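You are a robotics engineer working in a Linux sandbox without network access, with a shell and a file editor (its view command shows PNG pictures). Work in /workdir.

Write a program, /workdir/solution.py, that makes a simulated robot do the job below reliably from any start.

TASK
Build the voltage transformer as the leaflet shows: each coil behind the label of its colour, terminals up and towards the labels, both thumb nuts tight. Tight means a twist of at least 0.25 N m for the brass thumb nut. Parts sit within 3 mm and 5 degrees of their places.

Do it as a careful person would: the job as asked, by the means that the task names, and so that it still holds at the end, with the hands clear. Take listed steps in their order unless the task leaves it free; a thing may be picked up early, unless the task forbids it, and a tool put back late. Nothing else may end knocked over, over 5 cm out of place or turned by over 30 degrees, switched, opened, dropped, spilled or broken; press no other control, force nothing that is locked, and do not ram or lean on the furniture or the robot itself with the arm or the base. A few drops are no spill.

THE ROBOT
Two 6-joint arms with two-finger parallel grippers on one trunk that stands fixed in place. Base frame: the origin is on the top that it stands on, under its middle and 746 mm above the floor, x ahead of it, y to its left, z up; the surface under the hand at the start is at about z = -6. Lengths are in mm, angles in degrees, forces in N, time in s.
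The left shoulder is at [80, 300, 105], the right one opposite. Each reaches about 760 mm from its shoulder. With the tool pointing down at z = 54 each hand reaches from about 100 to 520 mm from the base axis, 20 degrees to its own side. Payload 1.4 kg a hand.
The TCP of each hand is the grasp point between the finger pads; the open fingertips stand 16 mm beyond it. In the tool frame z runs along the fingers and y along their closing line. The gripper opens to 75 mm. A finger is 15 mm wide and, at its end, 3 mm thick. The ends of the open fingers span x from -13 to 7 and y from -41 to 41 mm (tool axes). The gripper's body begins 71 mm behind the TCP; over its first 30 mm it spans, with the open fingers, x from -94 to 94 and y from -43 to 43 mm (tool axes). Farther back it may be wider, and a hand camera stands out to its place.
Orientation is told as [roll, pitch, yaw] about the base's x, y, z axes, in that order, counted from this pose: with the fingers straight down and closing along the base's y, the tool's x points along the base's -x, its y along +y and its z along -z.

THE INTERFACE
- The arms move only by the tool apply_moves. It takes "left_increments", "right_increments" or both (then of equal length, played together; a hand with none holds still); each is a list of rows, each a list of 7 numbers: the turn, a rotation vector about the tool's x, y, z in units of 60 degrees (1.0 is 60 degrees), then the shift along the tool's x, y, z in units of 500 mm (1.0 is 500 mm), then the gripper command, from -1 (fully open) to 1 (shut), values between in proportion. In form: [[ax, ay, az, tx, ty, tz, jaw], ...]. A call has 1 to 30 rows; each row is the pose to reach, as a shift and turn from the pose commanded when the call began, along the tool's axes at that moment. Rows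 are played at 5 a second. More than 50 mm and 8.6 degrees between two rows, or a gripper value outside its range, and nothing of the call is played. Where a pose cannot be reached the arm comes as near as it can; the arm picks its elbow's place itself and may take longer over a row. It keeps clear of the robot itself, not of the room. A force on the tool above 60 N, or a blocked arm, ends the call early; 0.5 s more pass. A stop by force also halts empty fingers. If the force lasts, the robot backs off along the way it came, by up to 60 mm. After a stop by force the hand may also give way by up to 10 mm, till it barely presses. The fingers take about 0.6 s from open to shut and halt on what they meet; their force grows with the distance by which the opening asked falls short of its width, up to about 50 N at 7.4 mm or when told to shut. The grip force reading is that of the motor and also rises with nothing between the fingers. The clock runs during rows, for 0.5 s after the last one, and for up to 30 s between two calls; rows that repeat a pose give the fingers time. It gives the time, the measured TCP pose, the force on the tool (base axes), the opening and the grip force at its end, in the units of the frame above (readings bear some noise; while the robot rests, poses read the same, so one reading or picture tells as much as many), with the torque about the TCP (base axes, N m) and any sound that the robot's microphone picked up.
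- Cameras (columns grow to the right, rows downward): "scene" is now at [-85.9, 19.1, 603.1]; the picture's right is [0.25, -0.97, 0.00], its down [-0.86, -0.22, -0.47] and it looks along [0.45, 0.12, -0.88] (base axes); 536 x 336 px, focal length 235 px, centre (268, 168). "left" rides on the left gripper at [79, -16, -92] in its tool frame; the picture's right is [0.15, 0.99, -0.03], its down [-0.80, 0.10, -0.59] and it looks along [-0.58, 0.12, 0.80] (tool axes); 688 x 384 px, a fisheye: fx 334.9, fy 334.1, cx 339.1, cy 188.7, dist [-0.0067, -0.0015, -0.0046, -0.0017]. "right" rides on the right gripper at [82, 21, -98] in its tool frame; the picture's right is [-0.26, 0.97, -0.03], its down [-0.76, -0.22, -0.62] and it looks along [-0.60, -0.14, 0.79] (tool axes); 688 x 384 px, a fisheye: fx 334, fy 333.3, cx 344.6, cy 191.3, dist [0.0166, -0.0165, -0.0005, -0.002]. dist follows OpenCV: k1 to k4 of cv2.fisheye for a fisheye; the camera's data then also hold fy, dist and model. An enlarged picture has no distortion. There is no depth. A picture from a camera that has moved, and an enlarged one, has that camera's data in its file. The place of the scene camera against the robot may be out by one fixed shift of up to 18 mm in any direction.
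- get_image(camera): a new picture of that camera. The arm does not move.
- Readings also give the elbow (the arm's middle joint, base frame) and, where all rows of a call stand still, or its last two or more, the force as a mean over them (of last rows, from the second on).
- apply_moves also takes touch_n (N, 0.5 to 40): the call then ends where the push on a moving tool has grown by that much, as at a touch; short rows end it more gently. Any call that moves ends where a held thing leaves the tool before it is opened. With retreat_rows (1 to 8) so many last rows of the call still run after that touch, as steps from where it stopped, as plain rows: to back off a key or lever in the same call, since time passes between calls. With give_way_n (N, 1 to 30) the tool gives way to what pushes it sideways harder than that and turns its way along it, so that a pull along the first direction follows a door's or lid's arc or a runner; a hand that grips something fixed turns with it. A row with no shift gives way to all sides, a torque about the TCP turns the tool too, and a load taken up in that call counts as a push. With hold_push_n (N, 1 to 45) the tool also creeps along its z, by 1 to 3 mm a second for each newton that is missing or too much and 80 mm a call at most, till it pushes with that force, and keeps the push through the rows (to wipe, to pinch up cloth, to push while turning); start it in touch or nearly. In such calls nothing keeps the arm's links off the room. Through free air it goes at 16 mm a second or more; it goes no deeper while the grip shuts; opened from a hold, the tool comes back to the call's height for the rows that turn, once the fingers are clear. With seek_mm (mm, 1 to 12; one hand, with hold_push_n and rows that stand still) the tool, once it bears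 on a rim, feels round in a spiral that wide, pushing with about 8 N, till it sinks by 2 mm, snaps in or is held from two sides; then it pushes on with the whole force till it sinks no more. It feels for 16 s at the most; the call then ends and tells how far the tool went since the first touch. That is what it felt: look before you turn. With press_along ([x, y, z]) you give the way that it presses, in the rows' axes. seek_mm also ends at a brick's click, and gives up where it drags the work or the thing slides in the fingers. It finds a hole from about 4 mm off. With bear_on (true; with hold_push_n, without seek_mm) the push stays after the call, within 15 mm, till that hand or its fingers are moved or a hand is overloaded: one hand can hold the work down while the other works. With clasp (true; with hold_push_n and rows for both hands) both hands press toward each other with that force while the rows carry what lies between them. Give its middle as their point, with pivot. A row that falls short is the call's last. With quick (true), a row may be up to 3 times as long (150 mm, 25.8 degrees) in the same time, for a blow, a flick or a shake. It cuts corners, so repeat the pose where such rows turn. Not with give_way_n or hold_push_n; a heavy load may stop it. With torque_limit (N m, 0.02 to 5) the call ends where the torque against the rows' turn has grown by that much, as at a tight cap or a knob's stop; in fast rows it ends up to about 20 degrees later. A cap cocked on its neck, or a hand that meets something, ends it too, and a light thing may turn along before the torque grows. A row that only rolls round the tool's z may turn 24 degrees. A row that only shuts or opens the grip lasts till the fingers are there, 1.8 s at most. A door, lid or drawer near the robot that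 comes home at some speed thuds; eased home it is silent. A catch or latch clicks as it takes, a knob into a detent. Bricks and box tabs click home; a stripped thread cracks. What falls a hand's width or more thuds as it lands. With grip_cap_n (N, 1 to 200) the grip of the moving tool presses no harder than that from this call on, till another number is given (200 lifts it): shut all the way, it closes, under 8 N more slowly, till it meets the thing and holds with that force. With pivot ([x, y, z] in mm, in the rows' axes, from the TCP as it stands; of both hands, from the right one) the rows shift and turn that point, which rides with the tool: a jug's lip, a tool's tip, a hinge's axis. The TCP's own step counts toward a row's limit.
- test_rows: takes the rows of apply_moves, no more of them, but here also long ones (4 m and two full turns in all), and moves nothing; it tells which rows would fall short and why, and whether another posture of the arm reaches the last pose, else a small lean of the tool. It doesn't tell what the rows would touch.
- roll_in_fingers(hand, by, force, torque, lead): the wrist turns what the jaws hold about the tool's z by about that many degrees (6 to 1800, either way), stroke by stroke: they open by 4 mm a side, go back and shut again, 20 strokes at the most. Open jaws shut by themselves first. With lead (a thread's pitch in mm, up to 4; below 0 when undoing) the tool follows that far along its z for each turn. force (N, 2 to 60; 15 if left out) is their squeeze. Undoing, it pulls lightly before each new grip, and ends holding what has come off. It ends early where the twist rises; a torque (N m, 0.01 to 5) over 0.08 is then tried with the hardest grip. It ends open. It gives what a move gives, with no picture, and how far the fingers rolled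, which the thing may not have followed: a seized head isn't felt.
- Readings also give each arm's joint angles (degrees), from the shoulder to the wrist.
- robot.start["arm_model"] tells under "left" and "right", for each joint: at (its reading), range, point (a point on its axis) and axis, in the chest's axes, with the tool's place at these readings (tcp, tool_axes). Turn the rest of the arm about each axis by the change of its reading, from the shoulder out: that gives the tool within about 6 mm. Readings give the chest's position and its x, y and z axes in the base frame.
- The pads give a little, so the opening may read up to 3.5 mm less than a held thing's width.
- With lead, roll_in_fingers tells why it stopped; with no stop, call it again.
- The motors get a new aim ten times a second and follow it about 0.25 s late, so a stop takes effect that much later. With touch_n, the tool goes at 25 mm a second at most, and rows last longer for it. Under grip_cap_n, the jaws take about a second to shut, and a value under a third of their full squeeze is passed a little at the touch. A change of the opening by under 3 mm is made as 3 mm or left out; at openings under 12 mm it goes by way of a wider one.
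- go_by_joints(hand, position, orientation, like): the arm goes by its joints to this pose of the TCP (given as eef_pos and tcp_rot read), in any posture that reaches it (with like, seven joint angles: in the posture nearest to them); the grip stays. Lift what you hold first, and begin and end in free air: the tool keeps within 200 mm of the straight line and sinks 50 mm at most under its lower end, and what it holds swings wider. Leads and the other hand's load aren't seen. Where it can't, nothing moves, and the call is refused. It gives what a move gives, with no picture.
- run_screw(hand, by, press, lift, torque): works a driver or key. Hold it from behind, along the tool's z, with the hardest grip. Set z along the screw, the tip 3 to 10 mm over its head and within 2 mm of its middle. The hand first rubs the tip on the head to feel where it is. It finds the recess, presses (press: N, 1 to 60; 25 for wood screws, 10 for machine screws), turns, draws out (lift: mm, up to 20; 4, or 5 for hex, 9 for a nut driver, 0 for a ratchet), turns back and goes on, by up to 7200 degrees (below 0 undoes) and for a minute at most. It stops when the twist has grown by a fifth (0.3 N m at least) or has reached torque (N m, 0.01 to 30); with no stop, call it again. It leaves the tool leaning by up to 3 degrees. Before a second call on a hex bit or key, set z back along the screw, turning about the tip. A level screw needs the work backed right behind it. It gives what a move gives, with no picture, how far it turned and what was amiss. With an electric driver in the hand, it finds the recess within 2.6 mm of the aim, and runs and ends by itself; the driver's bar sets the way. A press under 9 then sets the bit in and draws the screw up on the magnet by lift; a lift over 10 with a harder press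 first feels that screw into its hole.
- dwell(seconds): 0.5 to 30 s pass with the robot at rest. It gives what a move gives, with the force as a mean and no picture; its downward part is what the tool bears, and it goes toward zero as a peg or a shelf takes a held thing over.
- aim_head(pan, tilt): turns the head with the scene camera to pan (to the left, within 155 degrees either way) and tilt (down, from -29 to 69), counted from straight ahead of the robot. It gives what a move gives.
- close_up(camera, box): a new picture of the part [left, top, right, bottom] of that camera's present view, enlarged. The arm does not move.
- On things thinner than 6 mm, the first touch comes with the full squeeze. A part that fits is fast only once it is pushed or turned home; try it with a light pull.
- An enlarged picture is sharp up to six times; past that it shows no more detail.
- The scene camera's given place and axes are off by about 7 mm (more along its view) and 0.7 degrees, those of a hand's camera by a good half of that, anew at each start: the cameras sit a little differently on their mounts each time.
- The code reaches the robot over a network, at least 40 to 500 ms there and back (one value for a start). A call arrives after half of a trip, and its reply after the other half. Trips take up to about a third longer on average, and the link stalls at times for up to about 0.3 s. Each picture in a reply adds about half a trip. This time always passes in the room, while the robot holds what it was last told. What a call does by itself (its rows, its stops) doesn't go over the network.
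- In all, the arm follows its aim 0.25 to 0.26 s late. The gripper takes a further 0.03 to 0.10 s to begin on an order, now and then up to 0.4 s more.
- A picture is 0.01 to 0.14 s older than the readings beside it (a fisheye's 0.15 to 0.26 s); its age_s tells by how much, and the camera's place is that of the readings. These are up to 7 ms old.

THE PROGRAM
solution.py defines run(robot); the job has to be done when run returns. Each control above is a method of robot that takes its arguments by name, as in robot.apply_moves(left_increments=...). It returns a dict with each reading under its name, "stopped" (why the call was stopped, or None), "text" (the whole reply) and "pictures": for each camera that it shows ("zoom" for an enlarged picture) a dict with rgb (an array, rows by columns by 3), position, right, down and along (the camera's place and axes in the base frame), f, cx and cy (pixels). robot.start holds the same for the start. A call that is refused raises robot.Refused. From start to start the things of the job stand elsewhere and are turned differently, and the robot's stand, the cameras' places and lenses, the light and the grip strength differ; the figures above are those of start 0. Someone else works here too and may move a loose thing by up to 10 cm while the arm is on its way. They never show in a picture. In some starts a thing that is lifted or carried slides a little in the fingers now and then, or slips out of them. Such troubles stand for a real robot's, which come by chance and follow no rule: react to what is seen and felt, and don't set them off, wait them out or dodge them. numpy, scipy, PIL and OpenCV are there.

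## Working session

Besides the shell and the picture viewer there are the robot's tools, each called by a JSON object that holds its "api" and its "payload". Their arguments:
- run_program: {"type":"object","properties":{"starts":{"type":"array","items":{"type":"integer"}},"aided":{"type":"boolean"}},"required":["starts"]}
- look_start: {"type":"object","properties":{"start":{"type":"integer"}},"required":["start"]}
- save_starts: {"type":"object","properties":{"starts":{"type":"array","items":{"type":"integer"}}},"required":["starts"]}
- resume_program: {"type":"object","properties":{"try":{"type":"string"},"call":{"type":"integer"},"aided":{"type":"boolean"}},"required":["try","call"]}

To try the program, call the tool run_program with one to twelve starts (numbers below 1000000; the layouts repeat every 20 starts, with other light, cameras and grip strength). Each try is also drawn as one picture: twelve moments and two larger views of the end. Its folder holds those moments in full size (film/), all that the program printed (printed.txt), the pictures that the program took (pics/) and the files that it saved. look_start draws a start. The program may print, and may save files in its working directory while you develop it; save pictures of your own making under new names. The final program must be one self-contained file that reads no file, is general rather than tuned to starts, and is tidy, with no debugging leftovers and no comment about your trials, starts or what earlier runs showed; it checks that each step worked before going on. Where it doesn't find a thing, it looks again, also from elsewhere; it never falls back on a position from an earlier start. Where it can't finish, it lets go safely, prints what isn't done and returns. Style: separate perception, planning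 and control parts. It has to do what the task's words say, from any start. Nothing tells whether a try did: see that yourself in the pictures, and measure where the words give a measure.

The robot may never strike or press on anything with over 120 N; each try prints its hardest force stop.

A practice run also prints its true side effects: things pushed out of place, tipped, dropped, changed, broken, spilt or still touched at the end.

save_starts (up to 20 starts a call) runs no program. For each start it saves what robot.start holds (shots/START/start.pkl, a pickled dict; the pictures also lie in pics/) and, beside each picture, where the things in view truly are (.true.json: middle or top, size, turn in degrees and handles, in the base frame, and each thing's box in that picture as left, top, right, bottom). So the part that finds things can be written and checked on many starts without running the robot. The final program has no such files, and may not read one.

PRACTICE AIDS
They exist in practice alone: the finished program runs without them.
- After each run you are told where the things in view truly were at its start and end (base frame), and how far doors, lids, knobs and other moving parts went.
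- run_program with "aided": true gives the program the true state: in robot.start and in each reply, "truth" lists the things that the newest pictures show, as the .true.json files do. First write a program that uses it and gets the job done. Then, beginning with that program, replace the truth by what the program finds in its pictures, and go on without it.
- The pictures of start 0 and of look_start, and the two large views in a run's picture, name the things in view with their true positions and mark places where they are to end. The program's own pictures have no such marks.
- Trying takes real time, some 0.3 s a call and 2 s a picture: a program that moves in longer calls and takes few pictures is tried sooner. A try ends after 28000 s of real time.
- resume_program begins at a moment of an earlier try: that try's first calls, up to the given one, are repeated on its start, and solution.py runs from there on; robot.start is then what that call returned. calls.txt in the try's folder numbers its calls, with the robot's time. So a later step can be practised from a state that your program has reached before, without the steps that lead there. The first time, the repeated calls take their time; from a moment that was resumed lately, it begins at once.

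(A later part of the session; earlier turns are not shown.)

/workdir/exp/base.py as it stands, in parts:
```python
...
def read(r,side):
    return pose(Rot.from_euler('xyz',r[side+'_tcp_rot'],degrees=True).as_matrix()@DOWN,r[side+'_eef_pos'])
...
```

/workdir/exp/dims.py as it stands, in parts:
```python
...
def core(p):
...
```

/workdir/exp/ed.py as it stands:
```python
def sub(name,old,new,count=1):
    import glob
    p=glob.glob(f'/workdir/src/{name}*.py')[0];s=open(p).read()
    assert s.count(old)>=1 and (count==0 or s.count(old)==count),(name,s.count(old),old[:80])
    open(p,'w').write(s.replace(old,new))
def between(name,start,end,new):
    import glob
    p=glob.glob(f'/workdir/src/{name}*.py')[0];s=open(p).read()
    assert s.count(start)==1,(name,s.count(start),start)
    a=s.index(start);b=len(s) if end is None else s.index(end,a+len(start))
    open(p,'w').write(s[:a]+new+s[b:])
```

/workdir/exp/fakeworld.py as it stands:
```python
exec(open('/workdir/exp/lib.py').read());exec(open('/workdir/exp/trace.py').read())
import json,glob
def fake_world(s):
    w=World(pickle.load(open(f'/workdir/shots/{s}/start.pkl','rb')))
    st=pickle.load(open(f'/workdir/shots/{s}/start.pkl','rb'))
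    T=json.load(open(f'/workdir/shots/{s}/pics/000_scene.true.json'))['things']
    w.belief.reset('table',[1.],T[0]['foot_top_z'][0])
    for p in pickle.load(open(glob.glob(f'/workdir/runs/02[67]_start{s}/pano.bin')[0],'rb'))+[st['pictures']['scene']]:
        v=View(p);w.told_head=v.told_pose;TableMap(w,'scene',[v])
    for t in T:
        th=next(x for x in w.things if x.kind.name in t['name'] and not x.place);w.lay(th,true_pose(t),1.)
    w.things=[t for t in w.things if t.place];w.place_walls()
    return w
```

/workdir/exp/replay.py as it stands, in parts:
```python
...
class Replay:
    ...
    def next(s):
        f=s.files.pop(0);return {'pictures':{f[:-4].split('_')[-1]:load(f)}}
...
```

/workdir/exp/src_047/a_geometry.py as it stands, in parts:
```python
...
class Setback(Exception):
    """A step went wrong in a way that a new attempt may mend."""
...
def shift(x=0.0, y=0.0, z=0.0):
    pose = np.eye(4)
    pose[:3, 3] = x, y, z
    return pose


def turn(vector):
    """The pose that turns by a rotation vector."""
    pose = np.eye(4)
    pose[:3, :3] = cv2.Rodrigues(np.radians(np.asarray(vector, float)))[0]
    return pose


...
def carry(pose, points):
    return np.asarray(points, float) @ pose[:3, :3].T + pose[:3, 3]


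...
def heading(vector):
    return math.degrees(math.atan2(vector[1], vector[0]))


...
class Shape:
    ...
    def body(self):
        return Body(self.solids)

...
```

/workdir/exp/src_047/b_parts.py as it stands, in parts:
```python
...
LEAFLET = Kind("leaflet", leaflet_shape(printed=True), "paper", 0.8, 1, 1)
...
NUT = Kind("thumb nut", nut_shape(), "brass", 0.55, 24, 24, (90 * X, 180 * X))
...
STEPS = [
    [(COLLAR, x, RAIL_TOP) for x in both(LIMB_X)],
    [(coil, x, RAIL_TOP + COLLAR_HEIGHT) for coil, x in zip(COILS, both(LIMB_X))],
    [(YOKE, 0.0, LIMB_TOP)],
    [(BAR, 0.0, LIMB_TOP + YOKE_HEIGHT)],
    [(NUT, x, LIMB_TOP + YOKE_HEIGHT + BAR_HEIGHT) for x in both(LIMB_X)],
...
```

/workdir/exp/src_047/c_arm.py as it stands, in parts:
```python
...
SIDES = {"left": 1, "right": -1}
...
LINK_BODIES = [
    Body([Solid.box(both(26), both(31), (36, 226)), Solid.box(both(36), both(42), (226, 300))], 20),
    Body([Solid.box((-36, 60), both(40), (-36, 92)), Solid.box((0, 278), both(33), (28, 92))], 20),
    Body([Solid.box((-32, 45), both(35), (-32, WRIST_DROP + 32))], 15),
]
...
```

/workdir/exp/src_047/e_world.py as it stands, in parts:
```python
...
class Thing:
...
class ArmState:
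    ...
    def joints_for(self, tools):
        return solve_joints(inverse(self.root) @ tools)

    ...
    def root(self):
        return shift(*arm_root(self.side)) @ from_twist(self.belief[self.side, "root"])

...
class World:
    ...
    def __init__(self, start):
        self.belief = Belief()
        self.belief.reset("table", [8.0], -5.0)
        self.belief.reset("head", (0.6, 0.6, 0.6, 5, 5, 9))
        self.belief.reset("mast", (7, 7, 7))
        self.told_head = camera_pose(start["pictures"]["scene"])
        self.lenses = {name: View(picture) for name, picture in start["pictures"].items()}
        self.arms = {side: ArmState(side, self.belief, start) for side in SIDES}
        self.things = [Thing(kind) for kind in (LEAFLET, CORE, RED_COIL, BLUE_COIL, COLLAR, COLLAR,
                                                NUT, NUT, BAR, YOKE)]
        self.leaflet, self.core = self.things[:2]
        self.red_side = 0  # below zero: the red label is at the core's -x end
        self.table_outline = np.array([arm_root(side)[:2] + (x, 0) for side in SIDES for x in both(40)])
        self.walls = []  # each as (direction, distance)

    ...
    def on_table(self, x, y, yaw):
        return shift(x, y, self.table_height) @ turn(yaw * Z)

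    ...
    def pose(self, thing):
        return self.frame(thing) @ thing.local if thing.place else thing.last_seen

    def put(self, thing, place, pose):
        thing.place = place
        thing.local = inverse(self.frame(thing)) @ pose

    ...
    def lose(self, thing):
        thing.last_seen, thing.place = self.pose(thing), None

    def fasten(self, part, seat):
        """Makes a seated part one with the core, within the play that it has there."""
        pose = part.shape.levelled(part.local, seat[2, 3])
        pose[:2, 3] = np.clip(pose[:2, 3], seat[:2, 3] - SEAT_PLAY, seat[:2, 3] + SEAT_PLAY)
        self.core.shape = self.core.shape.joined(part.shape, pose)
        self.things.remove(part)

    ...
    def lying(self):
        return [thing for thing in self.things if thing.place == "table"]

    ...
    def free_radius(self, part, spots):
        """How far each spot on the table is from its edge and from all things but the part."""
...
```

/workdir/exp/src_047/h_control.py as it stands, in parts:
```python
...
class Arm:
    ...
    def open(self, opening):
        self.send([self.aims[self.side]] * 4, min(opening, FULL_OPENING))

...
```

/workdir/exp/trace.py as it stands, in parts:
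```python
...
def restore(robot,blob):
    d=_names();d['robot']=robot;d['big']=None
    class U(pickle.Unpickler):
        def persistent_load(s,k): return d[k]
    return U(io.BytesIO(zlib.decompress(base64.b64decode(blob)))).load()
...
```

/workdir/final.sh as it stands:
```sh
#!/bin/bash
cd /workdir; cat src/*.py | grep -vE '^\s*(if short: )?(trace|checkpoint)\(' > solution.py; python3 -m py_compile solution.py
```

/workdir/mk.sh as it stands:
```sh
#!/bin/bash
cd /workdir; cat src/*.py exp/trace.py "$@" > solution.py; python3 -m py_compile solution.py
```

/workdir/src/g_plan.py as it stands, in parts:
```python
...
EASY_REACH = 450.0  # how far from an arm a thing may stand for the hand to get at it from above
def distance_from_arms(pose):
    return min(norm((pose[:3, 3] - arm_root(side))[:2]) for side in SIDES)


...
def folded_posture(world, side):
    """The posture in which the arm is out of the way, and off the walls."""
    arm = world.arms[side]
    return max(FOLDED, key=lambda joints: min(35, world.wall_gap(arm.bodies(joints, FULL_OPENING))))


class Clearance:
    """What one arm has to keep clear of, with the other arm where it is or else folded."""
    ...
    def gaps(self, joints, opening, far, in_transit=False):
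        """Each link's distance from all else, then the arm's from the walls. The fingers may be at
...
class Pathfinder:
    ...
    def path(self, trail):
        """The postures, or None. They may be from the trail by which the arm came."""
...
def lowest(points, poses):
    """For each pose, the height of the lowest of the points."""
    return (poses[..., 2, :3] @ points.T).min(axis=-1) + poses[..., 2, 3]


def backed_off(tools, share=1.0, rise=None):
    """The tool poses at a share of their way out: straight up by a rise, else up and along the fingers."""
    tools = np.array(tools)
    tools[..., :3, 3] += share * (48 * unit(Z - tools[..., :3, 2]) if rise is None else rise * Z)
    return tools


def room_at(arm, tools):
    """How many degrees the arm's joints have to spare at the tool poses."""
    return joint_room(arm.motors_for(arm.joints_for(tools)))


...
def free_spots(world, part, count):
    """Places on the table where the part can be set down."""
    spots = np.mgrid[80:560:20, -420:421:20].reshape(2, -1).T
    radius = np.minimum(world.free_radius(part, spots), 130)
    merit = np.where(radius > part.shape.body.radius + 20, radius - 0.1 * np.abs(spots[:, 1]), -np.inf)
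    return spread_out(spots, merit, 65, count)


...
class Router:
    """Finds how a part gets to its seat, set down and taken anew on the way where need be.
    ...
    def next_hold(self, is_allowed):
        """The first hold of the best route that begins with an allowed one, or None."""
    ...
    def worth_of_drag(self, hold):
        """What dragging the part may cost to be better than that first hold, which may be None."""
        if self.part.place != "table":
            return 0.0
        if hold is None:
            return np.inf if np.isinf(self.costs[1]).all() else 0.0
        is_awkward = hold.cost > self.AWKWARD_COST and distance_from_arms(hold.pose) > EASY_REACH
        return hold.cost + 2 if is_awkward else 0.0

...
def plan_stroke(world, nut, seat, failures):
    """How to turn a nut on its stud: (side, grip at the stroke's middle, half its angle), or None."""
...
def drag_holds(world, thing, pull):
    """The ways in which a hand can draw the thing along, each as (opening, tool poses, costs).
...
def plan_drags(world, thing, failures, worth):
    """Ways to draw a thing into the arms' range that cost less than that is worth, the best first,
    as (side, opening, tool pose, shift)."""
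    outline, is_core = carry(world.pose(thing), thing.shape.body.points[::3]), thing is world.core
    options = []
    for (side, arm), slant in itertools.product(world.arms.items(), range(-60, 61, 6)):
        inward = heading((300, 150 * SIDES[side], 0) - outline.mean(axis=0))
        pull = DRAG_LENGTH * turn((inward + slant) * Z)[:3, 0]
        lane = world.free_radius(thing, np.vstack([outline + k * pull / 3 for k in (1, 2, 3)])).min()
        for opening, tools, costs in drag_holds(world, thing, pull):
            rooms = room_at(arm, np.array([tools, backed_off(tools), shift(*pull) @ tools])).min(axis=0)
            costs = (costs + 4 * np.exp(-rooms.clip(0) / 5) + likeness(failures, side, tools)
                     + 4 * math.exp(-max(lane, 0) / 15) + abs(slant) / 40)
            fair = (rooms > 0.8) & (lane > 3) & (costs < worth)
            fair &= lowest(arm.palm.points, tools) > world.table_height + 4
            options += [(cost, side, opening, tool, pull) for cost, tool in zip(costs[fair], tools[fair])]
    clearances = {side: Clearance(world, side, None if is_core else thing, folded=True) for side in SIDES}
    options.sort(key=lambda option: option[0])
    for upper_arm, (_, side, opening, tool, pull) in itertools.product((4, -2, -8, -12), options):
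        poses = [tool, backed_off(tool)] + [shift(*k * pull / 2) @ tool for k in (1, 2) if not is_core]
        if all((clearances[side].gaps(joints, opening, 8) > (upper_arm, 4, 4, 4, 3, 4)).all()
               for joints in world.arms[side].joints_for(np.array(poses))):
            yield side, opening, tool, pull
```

```bash
cd /workdir && grep -n -A14 "def checkpoint" exp/trace.py; ls runs/047_start136 | grep -vE "^(t|v)?[0-9]+.*\.(png|jpg|npz)" | head -30 | tr '\n' ' '; cat exp/lib.py | head -8; sed -n '/^JOINT_LOW/,/^def arm_root/p' src/c_arm.py | head -20; sed -n '/^def joint_room/,/^$/p' src/c_arm.py; sed -n '/^def solve_joints/,/^def /p' src/c_arm.py
```

```text
39:def checkpoint(f,name,*extra):
40-    ids={id(v):k for k,v in _names().items()}; ids[id(f.robot)]='robot'
41-    class P(pickle.Pickler):
42-        def persistent_id(s,o):
43-            if isinstance(o,np.ndarray) and o.ndim==3 and o.size>100000: return 'big'
44-            return ids.get(id(o))
45-    b=io.BytesIO();P(b,0+1).dump((f,*extra))
46-    open(f'cp_{_CALLS[0]:03d}_{name}.bin','wb').write(base64.b64encode(zlib.compress(b.getvalue())))
47-def restore(robot,blob):
48-    d=_names();d['robot']=robot;d['big']=None
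49-    class U(pickle.Unpickler):
50-        def persistent_load(s,k): return d[k]
51-    return U(io.BytesIO(zlib.decompress(base64.b64decode(blob)))).load()
52-def quiet(): print(' '*2600+'.')
53-_run=run
calls.txt cp_071_fit.bin cp_125_fit.bin cp_189_fit.bin cp_248_fit.bin cp_304_fit.bin cp_358_fit.bin cp_419_fit.bin cp_489_fit.bin cp_494_fit.bin cp_497_fit.bin cp_500_fit.bin cp_503_fit.bin cp_506_fit.bin cp_509_fit.bin cp_512_fit.bin cp_515_fit.bin cp_518_fit.bin cp_521_fit.bin cp_524_fit.bin cp_527_fit.bin cp_530_fit.bin cp_533_fit.bin cp_536_fit.bin film film.png pics printed.txt solution.py import sys,pickle,glob,time,os
for f in sorted(glob.glob('/workdir/src/*.py')): exec(compile(open(f).read(),f,'exec'))
np.set_printoptions(precision=2,suppress=True,linewidth=200,legacy="1.25")
def dots(img,px,col=(255,0,255),r=14):
    for u,v in px:
        if abs(u)<5000 and abs(v)<5000: cv2.circle(img,(int(u*16),int(v*16)),r,col,-1,cv2.LINE_AA,4)
    return img
def tile(ims,cols,fn,size=None):
JOINT_LOW = np.array([-147.7, -87.7, -74.0, -177.7, -84.0, -117.7])
JOINT_HIGH = np.array([147.7, 117.7, 84.7, -2.3, 84.0, 117.7])
STRAIGHT_ELBOW = -math.degrees(math.atan2(FOREARM[0], FOREARM[2]))
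FULL_OPENING = 75.0
PAD = np.array([(7, 10), (4.5, 16.3), (-6, 16.3), (-18.3, 2.7), (-29.5, -14), (7, -14)])  # x, z


def arm_root(side):
def joint_room(joints):
    """How far the joints are from the nearest limit. Towards full stretch, 2.5 mm count as a degree."""
    return np.minimum(np.minimum(joints - JOINT_LOW, JOINT_HIGH - joints).min(axis=-1),
                      (joints[..., 2] - STRAIGHT_ELBOW) ** 2 / 128)

def solve_joints(tools):
    """The joint angles for tool poses given from the arm's root, whatever their limits."""
    wrist = tools[..., :3, 3] - tools[..., :3, :3] @ TOOL_OFFSET
    base = np.arctan2(wrist[..., 1], wrist[..., 0])
    cos, sin = np.cos(base)[..., None], np.sin(base)[..., None]
    axes = tools[..., :3, :3] * (-1, 1, -1)
    ahead = cos * axes[..., 0, :] + sin * axes[..., 1, :]
    aside = cos * axes[..., 1, :] - sin * axes[..., 0, :]
    lean = np.arctan2(ahead[..., 2], axes[..., 2, 2])
    swing = -np.arcsin(np.clip(aside[..., 2], -1, 1))
    roll = np.arctan2(aside[..., 0], aside[..., 1])
    out = np.hypot(wrist[..., 0], wrist[..., 1]) - 20 + WRIST_DROP * np.sin(lean)
    up = wrist[..., 2] + WRIST_DROP * np.cos(lean)
    fore = norm(FOREARM)
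    bend = np.arccos(np.clip((out ** 2 + up ** 2 - UPPER_ARM ** 2 - fore ** 2)
                             / (2 * UPPER_ARM * fore), -1, 1))
    shoulder = np.arctan2(out, up) - np.arctan2(fore * np.sin(bend), UPPER_ARM + fore * np.cos(bend))
    elbow = bend + math.radians(STRAIGHT_ELBOW)
    return np.degrees(np.stack([base, shoulder, elbow, lean - shoulder - elbow, swing, roll], axis=-1))


def joint_room(joints):
```

```bash
cd /workdir && cat > /tmp/n.py <<'E'
exec(open('/workdir/exp/fakeworld.py').read())
def trace(*a): print(*a) if a[0]=='route' else 0
f,kind,seat=restore(None,open('runs/047_start136/cp_497_fit.bin','rb').read()); w=f.world
nuts=[t for t in w.things if t.kind is NUT]
print('table',w.table_height,w.walls)
for p in nuts:
    print('nut',w.pose(p)[:3,3])
    R=Router(w,p,seat,[]);h=R.next_hold(lambda h:True);worth=R.worth_of_drag(h)
    print(h and h.cost,worth,'finite',np.isfinite(R.costs[1]).sum(),np.isfinite(R.costs[0]).sum(),len(R.short_by))
    if h is None:
        print('drag',next(plan_drags(w,p,[],np.inf),None))
        for side,a in w.arms.items():
          for sl in (-30,-12,0,12):
            pull=60*turn((heading((300,150*SIDES[side],0)-w.pose(p)[:3,3])+sl)*Z)[:3,0]
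            for op,T,c in drag_holds(w,p,pull):
                r=room_at(a,np.array([T,backed_off(T),shift(*pull)@T])).min(axis=0); lo=lowest(a.palm.points,T)-w.table_height
                k=np.argmax(np.where(lo>4,r,-99)); 
                if r[k]>0: print(side,sl,'best room',r[k].round(2),lo[k].round(1),T[k,:3,3],a.joints_for(T[k]).round(),Clearance(w,side,p,True).gaps(a.joints_for(T[k]),0,30))
E
OMP_NUM_THREADS=1 python3 /tmp/n.py 2>&1 | sed 's/  */ /g; s/\[ /[/g; s/array//g' | cut -c1-250
```

```text
table -7.622010703841825 [(([0.97, 0.23, 0. ]), 1100.29052370009), (([-0.23, 0.97, 0. ]), 439.5092624400793)]
nut [779.26 284.7 -7.62]
None inf finite 0 158 127
drag None
left -30 best room 5.21 6.1 [790.47 283.51 11.47] [-2. 75. -50. -84. -10. -96.] [-14.48 21.39 30. 6.1 30. 30. ]
left -12 best room 3.7 6.1 [790.88 283.84 11.47] [2. 78. -54. -82. 2. 91.] [-19.53 9.36 27.41 6.1 30. 30. ]
left 0 best room 5.3 6.1 [790.44 286.17 11.47] [-1. 75. -50. -83. 14. 98.] [-15.49 24.18 30. 6.1 30. 30. ]
left 12 best room 3.05 6.1 [790.24 288.65 11.47] [-3. 78. -56. -77. 27. 107.] [-14.03 12.35 30. 6.1 30. 30. ]
nut [36.05 74.2 -7.62]
route thumb nut 3.6 379 [('left', ([36., 74.]), 24, 2.1, 0, 0), ('left', ([405., 134.]), 24, 1.5, 0, 0)]
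2.1446211477358 0.0 finite 1244 158 379
```

```bash
cd /workdir && cat > /tmp/n.py <<'E'
exec(open('/workdir/exp/fakeworld.py').read())
f,kind,seat=restore(None,open('runs/047_start136/cp_497_fit.bin','rb').read()); w=f.world
p=[t for t in w.things if t.kind is NUT][0]
L=w.pose(w.leaflet);print('leaflet',L[:3,3],heading(L[:3,0]),'core',w.pose(w.core)[:3,3],'root',w.arms['left'].root[:3,3])
side='left';a=w.arms[side];c=Clearance(w,side,p,True)
for sl in range(-60,61,12):
    pull=60*turn((heading((300,150*SIDES[side],0)-w.pose(p)[:3,3])+sl)*Z)[:3,0]
    for op,T,cs in drag_holds(w,p,pull):
        r=room_at(a,np.array([T,backed_off(T),shift(*pull)@T])).min(axis=0); lo=lowest(a.palm.points,T)-w.table_height
        ks=np.flatnonzero((lo>4)&(r>0.8))
        if len(ks):
            g=np.array([[c.gaps(j,0,30)[0] for j in a.joints_for(np.array([T[k],backed_off(T[k]),shift(*pull)@T[k]]))] for k in ks])
            k=g.min(axis=1).argmax(); print(sl,len(ks),g[k].round(),r[ks[k]].round(1),a.joints_for(T[ks[k]]).round())
for b in LINK_BODIES: print(b.low,b.high)
E
OMP_NUM_THREADS=1 python3 /tmp/n.py 2>&1 | sed 's/  */ /g; s/\[ /[/g; s/array//g' | cut -c1-250; grep -n -B1 -A8 "^LINK_BODIES" src/c_arm.py; grep -n -A22 "^def leaflet_shape" src/b_parts.py
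```

```text
leaflet [354.79 397.39 -7.62] 13.158686471815944 core [397.69 168.06 -7.62] root [54.51 297.67 106.98]
-48 1 [-22. -16. -16.] 2.0 [2. 80. -60. -74. -29. -109.]
-36 2 [-16. -11. -9.] 5.0 [-1. 76. -51. -82. -17. -100.]
-24 2 [-13. -8. -5.] 4.3 [-3. 77. -52. -83. -4. -93.]
-12 2 [-20. -12. -10.] 3.7 [2. 78. -54. -82. 2. 91.]
0 2 [-15. -9. -5.] 5.3 [-1. 75. -50. -83. 14. 98.]
12 1 [-14. -7. -2.] 3.1 [-3. 78. -56. -77. 27. 107.]
[-36. -42. 36.] [36. 42. 300.]
[-36. -40. -36.] [278. 40. 92.]
[-32. -35. -32.] [45. 35. 106.]
69-
70:LINK_BODIES = [
71-    Body([Solid.box(both(26), both(31), (36, 226)), Solid.box(both(36), both(42), (226, 300))], 20),
72-    Body([Solid.box((-36, 60), both(40), (-36, 92)), Solid.box((0, 278), both(33), (28, 92))], 20),
73-    Body([Solid.box((-32, 45), both(35), (-32, WRIST_DROP + 32))], 15),
74-]
75-ARM_FOOT = Body([Solid.box(both(38), both(102), (-115, -85)), Solid.drum(0, 0, 56, (-85, 36))], 20)
76-MAST = Body([Solid.drum(0, 0, 62, (-10, 22)), Solid.box(both(26), both(26), (0, 60)),
77-             Solid([(x + lean, y, z) for x in both(18) for y in both(18)
78-                    for lean, z in ((0, 0), (-78, 400))])], 20)
81:def leaflet_shape(printed):
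82-    """A leaning board on its stand, printed with two rows of four panels."""
83-    shape = Shape(8.0)
84-    foot, head = np.array([0, -96.5, 2]), np.array([0, 47, 262])
85-    shape.solids += [Solid([end + (x, y, 0) for end in (foot, head) for x in both(210) for y in (0, 7)]),
86-                     Solid([end + x * X for end in (foot, head, 96 * Y) for x in both(140)]),
87-                     Solid.box(both(210), both(96), (0, 4))]
88-    corners = [(-210, 0), (210, 0), (210, 297), (-210, 297)]
89-    lines = list(zip(corners, corners[1:] + corners[:1]))
90-    if printed:
91-        lines += [((x, 8), (x, 266)) for x in (-100, 0, 100)]
92-        lines += [((-200, height), (200, height)) for height in (137, 266)]
93-    up = unit(head - foot)
94-    for ends in lines:
95-        shape.line(*(foot + x * X + height * up for x, height in ends), *[np.cross(X, up)] * 2, 2.0)
96-    return shape
97-
98-
99-@dataclass(frozen=True, eq=False)
100-class Kind:
101-    name: str
102-    shape: Shape
103-    colour: str
```

```bash
cd /workdir && python3 - <<'E'
import sys; sys.path.insert(0,'exp')
from ed import *
sub('g_','itertools.product((4, -2, -8, -12), options)','itertools.product(range(4, -21, -3), options)')
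sub('i_','''        if hold is None:
            raise Setback(f"the {part.kind.name} has no way''','''        if hold is None:
            if part.place == "table":
                self.world.lose(part)  # so that it is looked at anew
            raise Setback(f"the {part.kind.name} has no way''')
E
./mk.sh; sed -n '/^class Belief/,/def doubt/p' src/e_world.py | head -40; sed -n '/^class ArmState/,/def joints_for/p' src/e_world.py | head -50; sed -n '/    def lose/,/^$/p' src/e_world.py
```

```text
class Belief:
    """A Kalman filter over named groups of numbers, corrected by measured poses."""

    def __init__(self):
        self.slots, self.mean, self.covariance = {}, np.zeros(0), np.zeros((0, 0))

    def __getitem__(self, name):
        return self.mean[self.slots[name]]

    def reset(self, name, spread, mean=0.0):
        if name not in self.slots:
            self.slots[name] = len(self.mean) + np.arange(len(spread))
            self.mean = np.pad(self.mean, (0, len(spread)))
            self.covariance = np.pad(self.covariance, (0, len(spread)))
        self.fade(name, spread, 0.0)
        self.mean[self.slots[name]] = mean

    def fade(self, name, spread, kept):
        slots = self.slots[name]
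        self.mean[slots] *= kept
        self.covariance[slots] *= kept
        self.covariance[:, slots] *= kept
        self.loosen(name, math.sqrt(1 - kept ** 2) * np.array(spread))

    def loosen(self, name, spread):
        self.covariance[self.slots[name], self.slots[name]] += np.square(spread)

    def slopes(self, predict):
        """How the predicted pose twists with each number."""
        back, step = inverse(predict()), 1e-3
        changes = []
        for slot in range(len(self.mean)):
            self.mean[slot] += step
            changes.append(back @ predict())
            self.mean[slot] -= step
        changes = np.array(changes) / step
        return np.c_[np.degrees(changes[:, (2, 0, 1), (1, 2, 0)]), changes[:, :3, 3]].T

    def doubt(self, predict):
class ArmState:
    """Where an arm truly is, given what its motors read and the errors learnt so far."""

    WANDER = (0.2, 0.25, 0.25, 0.4, 0.35, 0.3)

    def __init__(self, side, belief, start):
        self.side, self.belief = side, belief
        self.told_mount = inverse(read_tool(start, side)) @ camera_pose(start["pictures"][side])
        self.palm = palm_body(self.told_mount)
        belief.reset((side, "root"), (0.5, 0.8, 0.3, 7, 3, 4), (0, -0.7, 0, 0, 0, 2))
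        belief.reset((side, "offsets"), (0.8, 0.8, 1.2, 3.0, 2.0, 2.5))
        belief.reset((side, "flex"), [0.5] * 6, 0.4)
        belief.reset((side, "play"), [0.2] * 6, (0.12, 0.3, 0, 0, 0.15, 0))
        belief.reset((side, "wander"), self.WANDER)
        belief.reset((side, "mount"), (0.5, 0.5, 0.5, 3, 3, 6))
        self.motors, self.trailing = read_joints(start, side), 0.0
        self.take(start)

    def take(self, reading):
        motors = solve_joints(shift(*-arm_root(self.side)) @ read_tool(reading, self.side))
        moved = norm(motors - self.motors)
        if moved > 0.05:
            self.belief.fade((self.side, "wander"), self.WANDER, 0.95 * math.exp(-moved / 60))
        self.trailing = np.clip(self.trailing - (motors[0] - self.motors[0]) / 0.2, -1, 1)
        self.motors = motors
        self.opening = reading[self.side + "_grip_width"]

    def error(self, joints):
        offsets, flex, play, wander = (self.belief[self.side, name]
                                       for name in ("offsets", "flex", "play", "wander"))
        weight = weight_on(joints)
        flank = np.tanh(weight / 0.08)
        flank[..., 0] = self.trailing
        return offsets + flex * weight + play * flank + wander

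    def motors_for(self, joints):
        return joints - self.error(joints - self.error(joints - self.error(joints)))

    def joints_for(self, tools):
    def lose(self, thing):
        thing.last_seen, thing.place = self.pose(thing), None
```

```bash
cd /workdir && cat > exp/monte.py <<'E'
# python3 exp/monte.py SEED REPEATS MOVE layouts...: plans whole jobs from real first checkpoints with perturbed estimates
exec(open('/workdir/exp/fakeworld.py').read())
def trace(tag,name,cost,n,r=None):
    if tag=='route': last[:]=[cost,r]
last=[0,0]; rng=np.random.default_rng(int(sys.argv[1])); MOVE=float(sys.argv[3])
def worlds(lay):
    out=[]
    for d in sorted(glob.glob('/workdir/runs/0[345]*_start*'))[::-1]:
        cps=sorted(glob.glob(d+'/cp_*_fit.bin'))
        if int(d.split('start')[-1])%20==lay and cps:
            try:
                f=restore(None,open(cps[0],'rb').read())[0]
                if f.world.core.is_bare and f.world.leaflet.place and hasattr(f.world,'red_side'): out.append((d.split('/')[-1],cps[0]))
            except Exception as e: pass
    return out
for lay in map(int,sys.argv[4:]):
  W=worlds(lay); t=time.time()
  for rep in range(int(sys.argv[2]) if W else 0):
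    name,cp=W[rep%len(W)]; f=restore(None,open(cp,'rb').read())[0]; w=f.world; o=[]
    if not hasattr(w,'lenses'): w.lenses=f.eyes.lenses
    for side,a in w.arms.items(): a.motors=folded_posture(w,side)
    for th in w.lying():
        s=5 if th.kind is LEAFLET else 2
        w.lay(th,shift(*rng.normal(0,s,2))@w.pose(th)@turn(rng.normal(0,0.8)*Z),1.)
    w.things=[x for x in w.things if x.place]
    while distance_from_arms(w.pose(w.core))>EASY_REACH:
        d=next(plan_drags(w,w.core,[],np.inf),None)
        if d is None: o.append('NOHAUL');break
        w.lay(w.core,shift(*d[3]*rng.uniform(.6,1))@w.pose(w.core)@turn(rng.normal(-2,3)*Z),1.)
    for step in STEPS:
      seats=[(k,shift(np.sign(w.red_side)*x,0,z)) for k,x,z in step]
      seats.sort(key=lambda i:-distance_from_arms(w.pose(w.core)@i[1]))
      for kind,seat in seats:
        p=next((p for p in w.things if p.kind is kind),None)
        if p is None:
            p=Thing(kind);w.things.append(p);w.lay(p,w.on_table(*free_spots(w,p,1)[0],0),1.)
        for _ in range(50 if MOVE else 0):
            P=shift(*rng.uniform(.4,1)*MOVE*turn(rng.uniform(0,360)*Z)[:3,0])@w.pose(p)
            if w.free_radius(p,carry(P,p.shape.body.points[::5])).min()>12 and distance_from_arms(P)<max(680,distance_from_arms(w.pose(p))): w.lay(p,P,1.);break
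        for k in range(6):
            R=Router(w,p,seat,[]);h=R.next_hold(lambda h:True);worth=R.worth_of_drag(h)
            d=worth and next(plan_drags(w,p,[],worth),None)
            if not d:
                at=w.pose(p)[:2,3].round()
                if h is None: o.append('NONE %s %s pick%d seat%d'%(kind.name,at,np.isfinite(R.costs[1]).sum(),np.isfinite(R.costs[0]).sum()))
                elif max(a[3] for a in last[1])>5.5: o.append('dear %s %s %s'%(kind.name,at,[a[3] for a in last[1]]))
                break
            w.lay(p,shift(*d[3]*rng.uniform(.5,.95))@w.pose(p),1.)
        else: o.append('ENDLESS '+kind.name)
        w.put(p,'core',w.pose(w.core)@seat)
        if kind is NUT:
            k=plan_stroke(w,p,seat,[])
            if k is None or k[2]<24: o.append('STROKE %s'%(k and k[2]))
        w.fasten(p,seat)
    if o: print(lay,name,re.sub(' +',' ','|'.join(o)),flush=True)
  print(lay,'done',len(W),'worlds %.0fs'%(time.time()-t),flush=True)
E
export OMP_NUM_THREADS=1; (timeout 570 python3 exp/monte.py 1 4 0 0 1 2 3 4 5 6 7 8 9 >/tmp/o1 2>&1 & timeout 570 python3 exp/monte.py 2 4 0 10 11 12 13 14 15 16 17 18 19 > /tmp/o2 2>&1; wait); cat /tmp/o1 /tmp/o2 | grep -v done | cut -c1-200; cat /tmp/o1 /tmp/o2 | grep done | sed 's/done //; s/ worlds//' | tr '\n' ';'
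```

```text
0 5 33s;1 7 26s;2 1 21s;3 4 32s;4 4 24s;5 2 39s;6 6 37s;7 4 27s;8 2 27s;9 1 26s;10 1 26s;11 3 37s;12 8 39s;13 12 33s;14 1 31s;15 3 26s;16 5 59s;17 0 0s;18 4 28s;19 2 21s;
```

```bash
cd /workdir && export OMP_NUM_THREADS=1; L="0 1 2 3 4 5 6 7 8 9 10 11 12 13 14 15 16 18 19"; (python3 exp/monte.py 3 12 0 $L >/tmp/m1 2>&1 & python3 exp/monte.py 4 10 100 $L > /tmp/m2 2>&1; wait); echo finished
```

```text
Still running in the background as job /tmp/bash_jobs.1000/e26ff72e3626 (pid 2985).
```

```bash
cd /workdir && grep -c done /tmp/m1 /tmp/m2; grep -v done /tmp/m1 | cut -c1-200; echo ---; grep -v done /tmp/m2 | cut -c1-200
```

```text
/tmp/m1:19
/tmp/m2:19
---
2 035_start42 dear collar [ 634. -429.] [3.4, 5.7]
4 041_start4 dear collar [ 256. -209.] [0.7, 6.9]
4 035_start44 dear collar [ 321. -170.] [0.9, 5.7]
9 032_start9 NONE clamp bar [ 691. -154.] pick0 seat63
9 032_start9 NONE clamp bar [ 710. -127.] pick0 seat64
12 047_start72 NONE yoke [ 672. -419.] pick0 seat9
12 046_start5012 NONE yoke [ 673. -411.] pick0 seat10
12 040_start12 NONE yoke [ 645. -404.] pick0 seat9
```

```bash
cd /workdir && ./final.sh && python3 exp/unused.py; awk 'length>108' solution.py; grep -nE "trace|checkpoint|truth|open\(['\"f]" solution.py; wc -l solution.py; md5sum solution.py; cp solution.py exp/solution_048.py; rm -rf exp/src_048; cp -r src exp/src_048
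```

```text
unused ['__post_init__', '__getitem__', '__init__', '_']
2534 solution.py
54d6e5a40369fc15530ab65280d1f67f  solution.py
```

{"api": "run_program", "payload": {"starts": [10000,11002,12004,13007,14012,15013,16015,17016,18017,19018,20001,21008], "aided": false}}

```text
start 10000: the program ran to its end; ended at 1175 s after 706 calls; force stops 0; side effects: none; picture: runs/048_start10000/film.png
truly, at the start (base frame, mm): transformer core middle [281.0, 62.0, 69.0], turned 142.0 degrees; pressboard collar middle [575.0, 327.0, -1.0], turned -91.0 degrees; red coil middle [143.0, -97.0, 25.0], turned -111.0 degrees; pressboard collar middle [87.0, 101.0, -1.0], turned -153.0 degrees; blue coil middle [454.0, 105.0, 25.0], turned -15.0 degrees; iron yoke middle [441.0, 237.0, 7.0], turned -80.0 degrees; clamp bar middle [-2.0, 163.0, -1.0], turned -172.0 degrees; brass thumb nut middle [330.0, 165.0, 1.0], turned 63.0 degrees; brass thumb nut middle [55.0, -106.0, 1.0], turned 36.0 degrees; transformer leaflet middle [477.0, -98.0, 127.0], turned -142.0 degrees
truly, at the end (base frame, mm): transformer core middle [281.0, 62.0, 69.0], turned 142.0 degrees; pressboard collar middle [254.0, 84.0, 38.0], turned -128.0 degrees; red coil middle [309.0, 41.0, 73.0], turned 142.0 degrees; pressboard collar middle [308.0, 41.0, 38.0], turned -39.0 degrees; blue coil middle [253.0, 84.0, 73.0], turned 141.0 degrees; iron yoke middle [281.0, 63.0, 109.0], turned -39.0 degrees; clamp bar middle [281.0, 63.0, 127.0], turned -38.0 degrees; brass thumb nut middle [308.0, 41.0, 138.0], turned 33.0 degrees; brass thumb nut middle [253.0, 84.0, 138.0], turned 109.0 degrees; transformer leaflet middle [477.0, -98.0, 127.0], turned -142.0 degrees
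A thumb nut is tight at about 0.54 N m.
A thumb nut is tight at about 0.55 N m.
The transformer is built.

start 11002: the program ran to its end; ended at 1444 s after 733 calls; force stops 0; side effects: none; picture: runs/048_start11002/film.png
truly, at the start (base frame, mm): transformer core middle [405.0, -216.0, 75.0], turned 10.0 degrees; pressboard collar middle [209.0, -292.0, 4.0], turned -168.0 degrees; red coil middle [521.0, -313.0, 31.0], turned -56.0 degrees; pressboard collar middle [587.0, -426.0, 4.0], turned -135.0 degrees; blue coil middle [318.0, -88.0, 31.0], turned 148.0 degrees; iron yoke middle [148.0, -149.0, 13.0], turned 63.0 degrees; clamp bar middle [389.0, -514.0, 4.0], turned -141.0 degrees; brass thumb nut middle [87.0, 14.0, 6.0], turned 77.0 degrees; transformer leaflet middle [576.0, -68.0, 132.0], turned -47.0 degrees
truly, at the end (base frame, mm): transformer core middle [405.0, -216.0, 75.0], turned 10.0 degrees; pressboard collar middle [371.0, -222.0, 43.0], turned -80.0 degrees; red coil middle [370.0, -223.0, 79.0], turned 10.0 degrees; pressboard collar middle [440.0, -210.0, 43.0], turned -170.0 degrees; blue coil middle [439.0, -211.0, 79.0], turned 10.0 degrees; iron yoke middle [405.0, -217.0, 115.0], turned 10.0 degrees; clamp bar middle [405.0, -216.0, 132.0], turned -170.0 degrees; brass thumb nut middle [440.0, -210.0, 143.0], turned 173.0 degrees; brass thumb nut middle [371.0, -222.0, 143.0], turned -39.0 degrees
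A thumb nut is tight at about 0.49 N m.
A thumb nut is tight at about 0.51 N m.
The transformer is built.

start 12004: the program ran to its end; ended at 1361 s after 853 calls; force stops 0; side effects: none; picture: runs/048_start12004/film.png
truly, at the start (base frame, mm): transformer core middle [206.0, 213.0, 71.0], turned 74.0 degrees; pressboard collar middle [393.0, -173.0, 0.0], turned -73.0 degrees; red coil middle [390.0, 243.0, 27.0], turned 165.0 degrees; pressboard collar middle [267.0, -115.0, 0.0], turned 31.0 degrees; blue coil middle [454.0, -29.0, 27.0], turned -98.0 degrees; iron yoke middle [364.0, 94.0, 9.0], turned 44.0 degrees; clamp bar middle [141.0, -186.0, 0.0], turned -57.0 degrees; brass thumb nut middle [330.0, 486.0, 2.0], turned 75.0 degrees; brass thumb nut middle [422.0, 85.0, 2.0], turned 132.0 degrees; transformer leaflet middle [618.0, 54.0, 129.0], turned -100.0 degrees
truly, at the end (base frame, mm): transformer core middle [201.0, 217.0, 71.0], turned 69.0 degrees; pressboard collar middle [189.0, 185.0, 39.0], turned -21.0 degrees; red coil middle [189.0, 185.0, 75.0], turned 69.0 degrees; pressboard collar middle [214.0, 250.0, 39.0], turned 70.0 degrees; blue coil middle [214.0, 250.0, 75.0], turned 70.0 degrees; iron yoke middle [201.0, 217.0, 111.0], turned 69.0 degrees; clamp bar middle [201.0, 217.0, 128.0], turned -111.0 degrees; brass thumb nut middle [214.0, 250.0, 139.0], turned -42.0 degrees; brass thumb nut middle [188.0, 184.0, 139.0], turned 105.0 degrees
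A thumb nut is tight at about 0.52 N m.
A thumb nut is tight at about 0.51 N m.
The transformer is built.

start 13007: the program ran to its end; ended at 1308 s after 733 calls; force stops 0; side effects: none; picture: runs/048_start13007/film.png
truly, at the start (base frame, mm): transformer core middle [150.0, 91.0, 71.0], turned 85.0 degrees; pressboard collar middle [342.0, 169.0, 1.0], turned -12.0 degrees; red coil middle [299.0, 268.0, 27.0], turned 174.0 degrees; pressboard collar middle [287.0, -270.0, 1.0], turned -47.0 degrees; blue coil middle [349.0, 60.0, 27.0], turned -75.0 degrees; iron yoke middle [320.0, 360.0, 9.0], turned -4.0 degrees; clamp bar middle [337.0, -90.0, 1.0], turned -82.0 degrees; brass thumb nut middle [277.0, 441.0, 3.0], turned 110.0 degrees; brass thumb nut middle [300.0, -203.0, 3.0], turned -67.0 degrees; transformer leaflet middle [553.0, 135.0, 129.0], turned -91.0 degrees
truly, at the end (base frame, mm): transformer core middle [150.0, 91.0, 71.0], turned 85.0 degrees; pressboard collar middle [146.0, 56.0, 40.0], turned -5.0 degrees; red coil middle [147.0, 56.0, 75.0], turned 85.0 degrees; pressboard collar middle [153.0, 126.0, 40.0], turned -4.0 degrees; blue coil middle [152.0, 126.0, 75.0], turned 85.0 degrees; iron yoke middle [149.0, 92.0, 111.0], turned -95.0 degrees; clamp bar middle [149.0, 91.0, 129.0], turned -95.0 degrees; brass thumb nut middle [153.0, 126.0, 140.0], turned -86.0 degrees; brass thumb nut middle [147.0, 56.0, 140.0], turned 9.0 degrees; transformer leaflet middle [553.0, 135.0, 129.0], turned -91.0 degrees
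A thumb nut is tight at about 0.52 N m.
A thumb nut is tight at about 0.54 N m.
The transformer is built.

start 14012: the program ran to its end; ended at 1554 s after 926 calls; force stops 0; side effects: none; picture: runs/048_start14012/film.png
truly, at the start (base frame, mm): transformer core middle [627.0, 12.0, 71.0], turned -18.0 degrees; pressboard collar middle [632.0, -183.0, 1.0], turned 112.0 degrees; red coil middle [273.0, -37.0, 27.0], turned -179.0 degrees; pressboard collar middle [147.0, -161.0, 1.0], turned 133.0 degrees; blue coil middle [458.0, -228.0, 27.0], turned 140.0 degrees; iron yoke middle [655.0, -331.0, 9.0], turned 148.0 degrees; clamp bar middle [344.0, -150.0, 1.0], turned 72.0 degrees; brass thumb nut middle [760.0, -167.0, 3.0], turned -92.0 degrees; brass thumb nut middle [91.0, 32.0, 3.0], turned -90.0 degrees; transformer leaflet middle [368.0, -410.0, 129.0], turned 169.0 degrees
truly, at the end (base frame, mm): transformer core middle [425.0, 97.0, 71.0], turned -21.0 degrees; pressboard collar middle [458.0, 84.0, 40.0], turned 158.0 degrees; red coil middle [392.0, 110.0, 75.0], turned -21.0 degrees; pressboard collar middle [392.0, 110.0, 40.0], turned 159.0 degrees; blue coil middle [458.0, 85.0, 75.0], turned -21.0 degrees; iron yoke middle [425.0, 98.0, 111.0], turned -21.0 degrees; clamp bar middle [425.0, 98.0, 129.0], turned 160.0 degrees; brass thumb nut middle [393.0, 110.0, 140.0], turned -81.0 degrees; brass thumb nut middle [458.0, 85.0, 140.0], turned 31.0 degrees; transformer leaflet middle [368.0, -410.0, 129.0], turned 169.0 degrees
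A thumb nut is tight at about 0.49 N m.
A thumb nut is tight at about 0.50 N m.
The transformer is built.

start 15013: the program ran to its end; ended at 1248 s after 764 calls; force stops 0; side effects: none; picture: runs/048_start15013/film.png
truly, at the start (base frame, mm): transformer core middle [341.0, 34.0, 72.0], turned -149.0 degrees; pressboard collar middle [276.0, 171.0, 1.0], turned -164.0 degrees; red coil middle [406.0, 237.0, 28.0], turned -120.0 degrees; pressboard collar middle [133.0, 83.0, 1.0], turned -58.0 degrees; blue coil middle [258.0, -107.0, 28.0], turned 19.0 degrees; iron yoke middle [655.0, 255.0, 10.0], turned 45.0 degrees; clamp bar middle [96.0, -100.0, 1.0], turned -50.0 degrees; brass thumb nut middle [208.0, -148.0, 3.0], turned 55.0 degrees; transformer leaflet middle [519.0, -98.0, 129.0], turned -120.0 degrees
truly, at the end (base frame, mm): transformer core middle [341.0, 34.0, 72.0], turned -149.0 degrees; pressboard collar middle [371.0, 51.0, 40.0], turned -150.0 degrees; red coil middle [371.0, 51.0, 76.0], turned -150.0 degrees; pressboard collar middle [311.0, 17.0, 40.0], turned -149.0 degrees; blue coil middle [311.0, 17.0, 76.0], turned -149.0 degrees; iron yoke middle [341.0, 34.0, 112.0], turned -150.0 degrees; clamp bar middle [341.0, 34.0, 129.0], turned -150.0 degrees; brass thumb nut middle [311.0, 16.0, 140.0], turned -134.0 degrees; brass thumb nut middle [371.0, 52.0, 140.0], turned 40.0 degrees; transformer leaflet middle [519.0, -98.0, 129.0], turned -120.0 degrees
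A thumb nut is tight at about 0.56 N m.
A thumb nut is tight at about 0.51 N m.
The transformer is built.

start 16015: the simulator could not run this start; take another

start 17016: the program ran to its end; ended at 1387 s after 867 calls; force stops 0; side effects: none; picture: runs/048_start17016/film.png
truly, at the start (base frame, mm): transformer core middle [398.0, 171.0, 65.0], turned -77.0 degrees; pressboard collar middle [253.0, 10.0, -5.0], turned 4.0 degrees; red coil middle [604.0, 186.0, 21.0], turned -30.0 degrees; pressboard collar middle [368.0, 3.0, -5.0], turned 111.0 degrees; blue coil middle [189.0, 165.0, 21.0], turned -116.0 degrees; iron yoke middle [-6.0, 158.0, 3.0], turned -30.0 degrees; clamp bar middle [448.0, -28.0, -5.0], turned -127.0 degrees; brass thumb nut middle [37.0, 75.0, -3.0], turned 6.0 degrees; brass thumb nut middle [778.0, 289.0, -3.0], turned 28.0 degrees; transformer leaflet middle [356.0, 406.0, 123.0], turned 13.0 degrees
truly, at the end (base frame, mm): transformer core middle [398.0, 171.0, 65.0], turned -78.0 degrees; pressboard collar middle [390.0, 206.0, 34.0], turned -78.0 degrees; red coil middle [391.0, 205.0, 69.0], turned -78.0 degrees; pressboard collar middle [406.0, 137.0, 34.0], turned 102.0 degrees; blue coil middle [406.0, 137.0, 69.0], turned -77.0 degrees; iron yoke middle [398.0, 171.0, 105.0], turned -78.0 degrees; clamp bar middle [397.0, 172.0, 123.0], turned -78.0 degrees; brass thumb nut middle [391.0, 205.0, 134.0], turned -31.0 degrees; brass thumb nut middle [406.0, 137.0, 134.0], turned -7.0 degrees; transformer leaflet middle [356.0, 406.0, 123.0], turned 13.0 degrees
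Setback in fitting the yoke: it can't be seen how the yoke sits in the fingers
A thumb nut is tight at about 0.52 N m.
A thumb nut is tight at about 0.49 N m.
The transformer is built.

start 18017: the program ran to its end; ended at 1463 s after 782 calls; force stops 0; side effects: none; picture: runs/048_start18017/film.png
truly, at the start (base frame, mm): transformer core middle [270.0, -309.0, 72.0], turned 154.0 degrees; pressboard collar middle [94.0, -150.0, 1.0], turned -96.0 degrees; red coil middle [457.0, -279.0, 28.0], turned -11.0 degrees; pressboard collar middle [429.0, -486.0, 1.0], turned 42.0 degrees; blue coil middle [257.0, -107.0, 28.0], turned -67.0 degrees; iron yoke middle [405.0, -111.0, 10.0], turned 118.0 degrees; clamp bar middle [562.0, -438.0, 1.0], turned -25.0 degrees; brass thumb nut middle [171.0, -1.0, 3.0], turned -135.0 degrees; brass thumb nut middle [606.0, -368.0, 3.0], turned 77.0 degrees; transformer leaflet middle [504.0, -5.0, 129.0], turned -47.0 degrees
truly, at the end (base frame, mm): transformer core middle [270.0, -308.0, 72.0], turned 154.0 degrees; pressboard collar middle [301.0, -324.0, 40.0], turned 64.0 degrees; red coil middle [302.0, -324.0, 76.0], turned 154.0 degrees; pressboard collar middle [238.0, -293.0, 40.0], turned -25.0 degrees; blue coil middle [238.0, -293.0, 76.0], turned 154.0 degrees; iron yoke middle [269.0, -309.0, 112.0], turned -26.0 degrees; clamp bar middle [270.0, -309.0, 129.0], turned -26.0 degrees; brass thumb nut middle [301.0, -324.0, 140.0], turned 112.0 degrees; brass thumb nut middle [238.0, -293.0, 140.0], turned -116.0 degrees
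A thumb nut is tight at about 0.51 N m.
A thumb nut is tight at about 0.53 N m.
The transformer is built.

start 19018: the program ran to its end; ended at 1103 s after 652 calls; force stops 0; side effects: none; picture: runs/048_start19018/film.png
truly, at the start (base frame, mm): transformer core middle [296.0, 215.0, 65.0], turned -177.0 degrees; pressboard collar middle [199.0, 354.0, -5.0], turned -34.0 degrees; red coil middle [291.0, 47.0, 21.0], turned -91.0 degrees; pressboard collar middle [379.0, -14.0, -5.0], turned 156.0 degrees; blue coil middle [455.0, 204.0, 21.0], turned -106.0 degrees; iron yoke middle [365.0, 488.0, 3.0], turned -83.0 degrees; clamp bar middle [199.0, -173.0, -5.0], turned -4.0 degrees; brass thumb nut middle [490.0, 376.0, -3.0], turned -38.0 degrees; brass thumb nut middle [291.0, -125.0, -3.0], turned 163.0 degrees; transformer leaflet middle [637.0, 232.0, 123.0], turned -99.0 degrees
truly, at the end (base frame, mm): transformer core middle [298.0, 217.0, 65.0], turned -180.0 degrees; pressboard collar middle [262.0, 217.0, 34.0], turned 0.0 degrees; red coil middle [332.0, 217.0, 69.0], turned -180.0 degrees; pressboard collar middle [333.0, 217.0, 34.0], turned 180.0 degrees; blue coil middle [262.0, 217.0, 69.0], turned -180.0 degrees; iron yoke middle [298.0, 218.0, 105.0], turned -180.0 degrees; clamp bar middle [298.0, 217.0, 123.0], turned 0.0 degrees; brass thumb nut middle [263.0, 217.0, 134.0], turned -82.0 degrees; brass thumb nut middle [333.0, 218.0, 134.0], turned 171.0 degrees
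A thumb nut is tight at about 0.52 N m.
A thumb nut is tight at about 0.59 N m.
The transformer is built.

start 20001: the program ran to its end; ended at 1227 s after 797 calls; force stops 0; side effects: none; picture: runs/048_start20001/film.png
truly, at the start (base frame, mm): transformer core middle [180.0, -166.0, 67.0], turned 85.0 degrees; pressboard collar middle [283.0, 148.0, -4.0], turned -67.0 degrees; red coil middle [430.0, 58.0, 23.0], turned -110.0 degrees; pressboard collar middle [382.0, -49.0, -4.0], turned 175.0 degrees; blue coil middle [424.0, -181.0, 23.0], turned 110.0 degrees; iron yoke middle [91.0, -67.0, 5.0], turned 97.0 degrees; clamp bar middle [540.0, -415.0, -4.0], turned -34.0 degrees; brass thumb nut middle [413.0, 225.0, -2.0], turned -115.0 degrees; brass thumb nut middle [290.0, -372.0, -2.0], turned 41.0 degrees; transformer leaflet middle [590.0, -112.0, 124.0], turned -88.0 degrees
truly, at the end (base frame, mm): transformer core middle [179.0, -167.0, 67.0], turned 85.0 degrees; pressboard collar middle [177.0, -202.0, 35.0], turned -95.0 degrees; red coil middle [177.0, -202.0, 71.0], turned 85.0 degrees; pressboard collar middle [182.0, -132.0, 35.0], turned 85.0 degrees; blue coil middle [182.0, -132.0, 71.0], turned 85.0 degrees; iron yoke middle [179.0, -168.0, 107.0], turned 85.0 degrees; clamp bar middle [178.0, -167.0, 124.0], turned 85.0 degrees; brass thumb nut middle [182.0, -132.0, 135.0], turned 175.0 degrees; brass thumb nut middle [176.0, -202.0, 135.0], turned 30.0 degrees
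Setback in fitting the collar: the collar isn't where it was
A thumb nut is tight at about 0.52 N m.
A thumb nut is tight at about 0.49 N m.
The transformer is built.

start 21008: the program ran to its end; ended at 1267 s after 691 calls; force stops 0; side effects: none; picture: runs/048_start21008/film.png
truly, at the start (base frame, mm): transformer core middle [368.0, -202.0, 72.0], turned 144.0 degrees; pressboard collar middle [243.0, 70.0, 2.0], turned 51.0 degrees; red coil middle [496.0, -371.0, 28.0], turned -22.0 degrees; pressboard collar middle [419.0, -579.0, 2.0], turned 51.0 degrees; blue coil middle [202.0, -103.0, 28.0], turned -61.0 degrees; iron yoke middle [350.0, -2.0, 10.0], turned 97.0 degrees; clamp bar middle [672.0, -408.0, 2.0], turned -166.0 degrees; brass thumb nut middle [93.0, 16.0, 4.0], turned -124.0 degrees; brass thumb nut middle [570.0, -539.0, 4.0], turned 90.0 degrees; transformer leaflet middle [573.0, -10.0, 130.0], turned -47.0 degrees
truly, at the end (base frame, mm): transformer core middle [367.0, -202.0, 72.0], turned 144.0 degrees; pressboard collar middle [340.0, -181.0, 41.0], turned -126.0 degrees; red coil middle [396.0, -223.0, 76.0], turned 144.0 degrees; pressboard collar middle [396.0, -223.0, 41.0], turned 144.0 degrees; blue coil middle [339.0, -181.0, 76.0], turned 144.0 degrees; iron yoke middle [367.0, -202.0, 112.0], turned -36.0 degrees; clamp bar middle [367.0, -202.0, 130.0], turned 144.0 degrees; brass thumb nut middle [396.0, -223.0, 141.0], turned 44.0 degrees; brass thumb nut middle [339.0, -182.0, 141.0], turned 92.0 degrees
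A thumb nut is tight at about 0.51 N m.
A thumb nut is tight at about 0.49 N m.
The transformer is built.
```

```bash
cd /workdir && ls runs/048_start10000/film | tr '\n' ' '; ls runs/048_start10000/pics | tail -4; python3 -c "
from PIL import Image
import glob
for f in sorted(glob.glob('runs/048_start10000/film/*.png'))[-3:]+['runs/048_start10000/film.png']: print(f,Image.open(f).size)"
```

```text
00_0s.png 01_27s.png 02_61s.png 03_99s.png 04_163s.png 05_262s.png 06_404s.png 07_526s.png 08_654s.png 09_773s.png 10_957s.png 11_1175s.png 721_zoom.json
721_zoom.png
745_zoom.json
745_zoom.png
runs/048_start10000/film/09_773s.png (640, 400)
runs/048_start10000/film/10_957s.png (640, 400)
runs/048_start10000/film/11_1175s.png (640, 400)
runs/048_start10000/film.png (1280, 1000)
```

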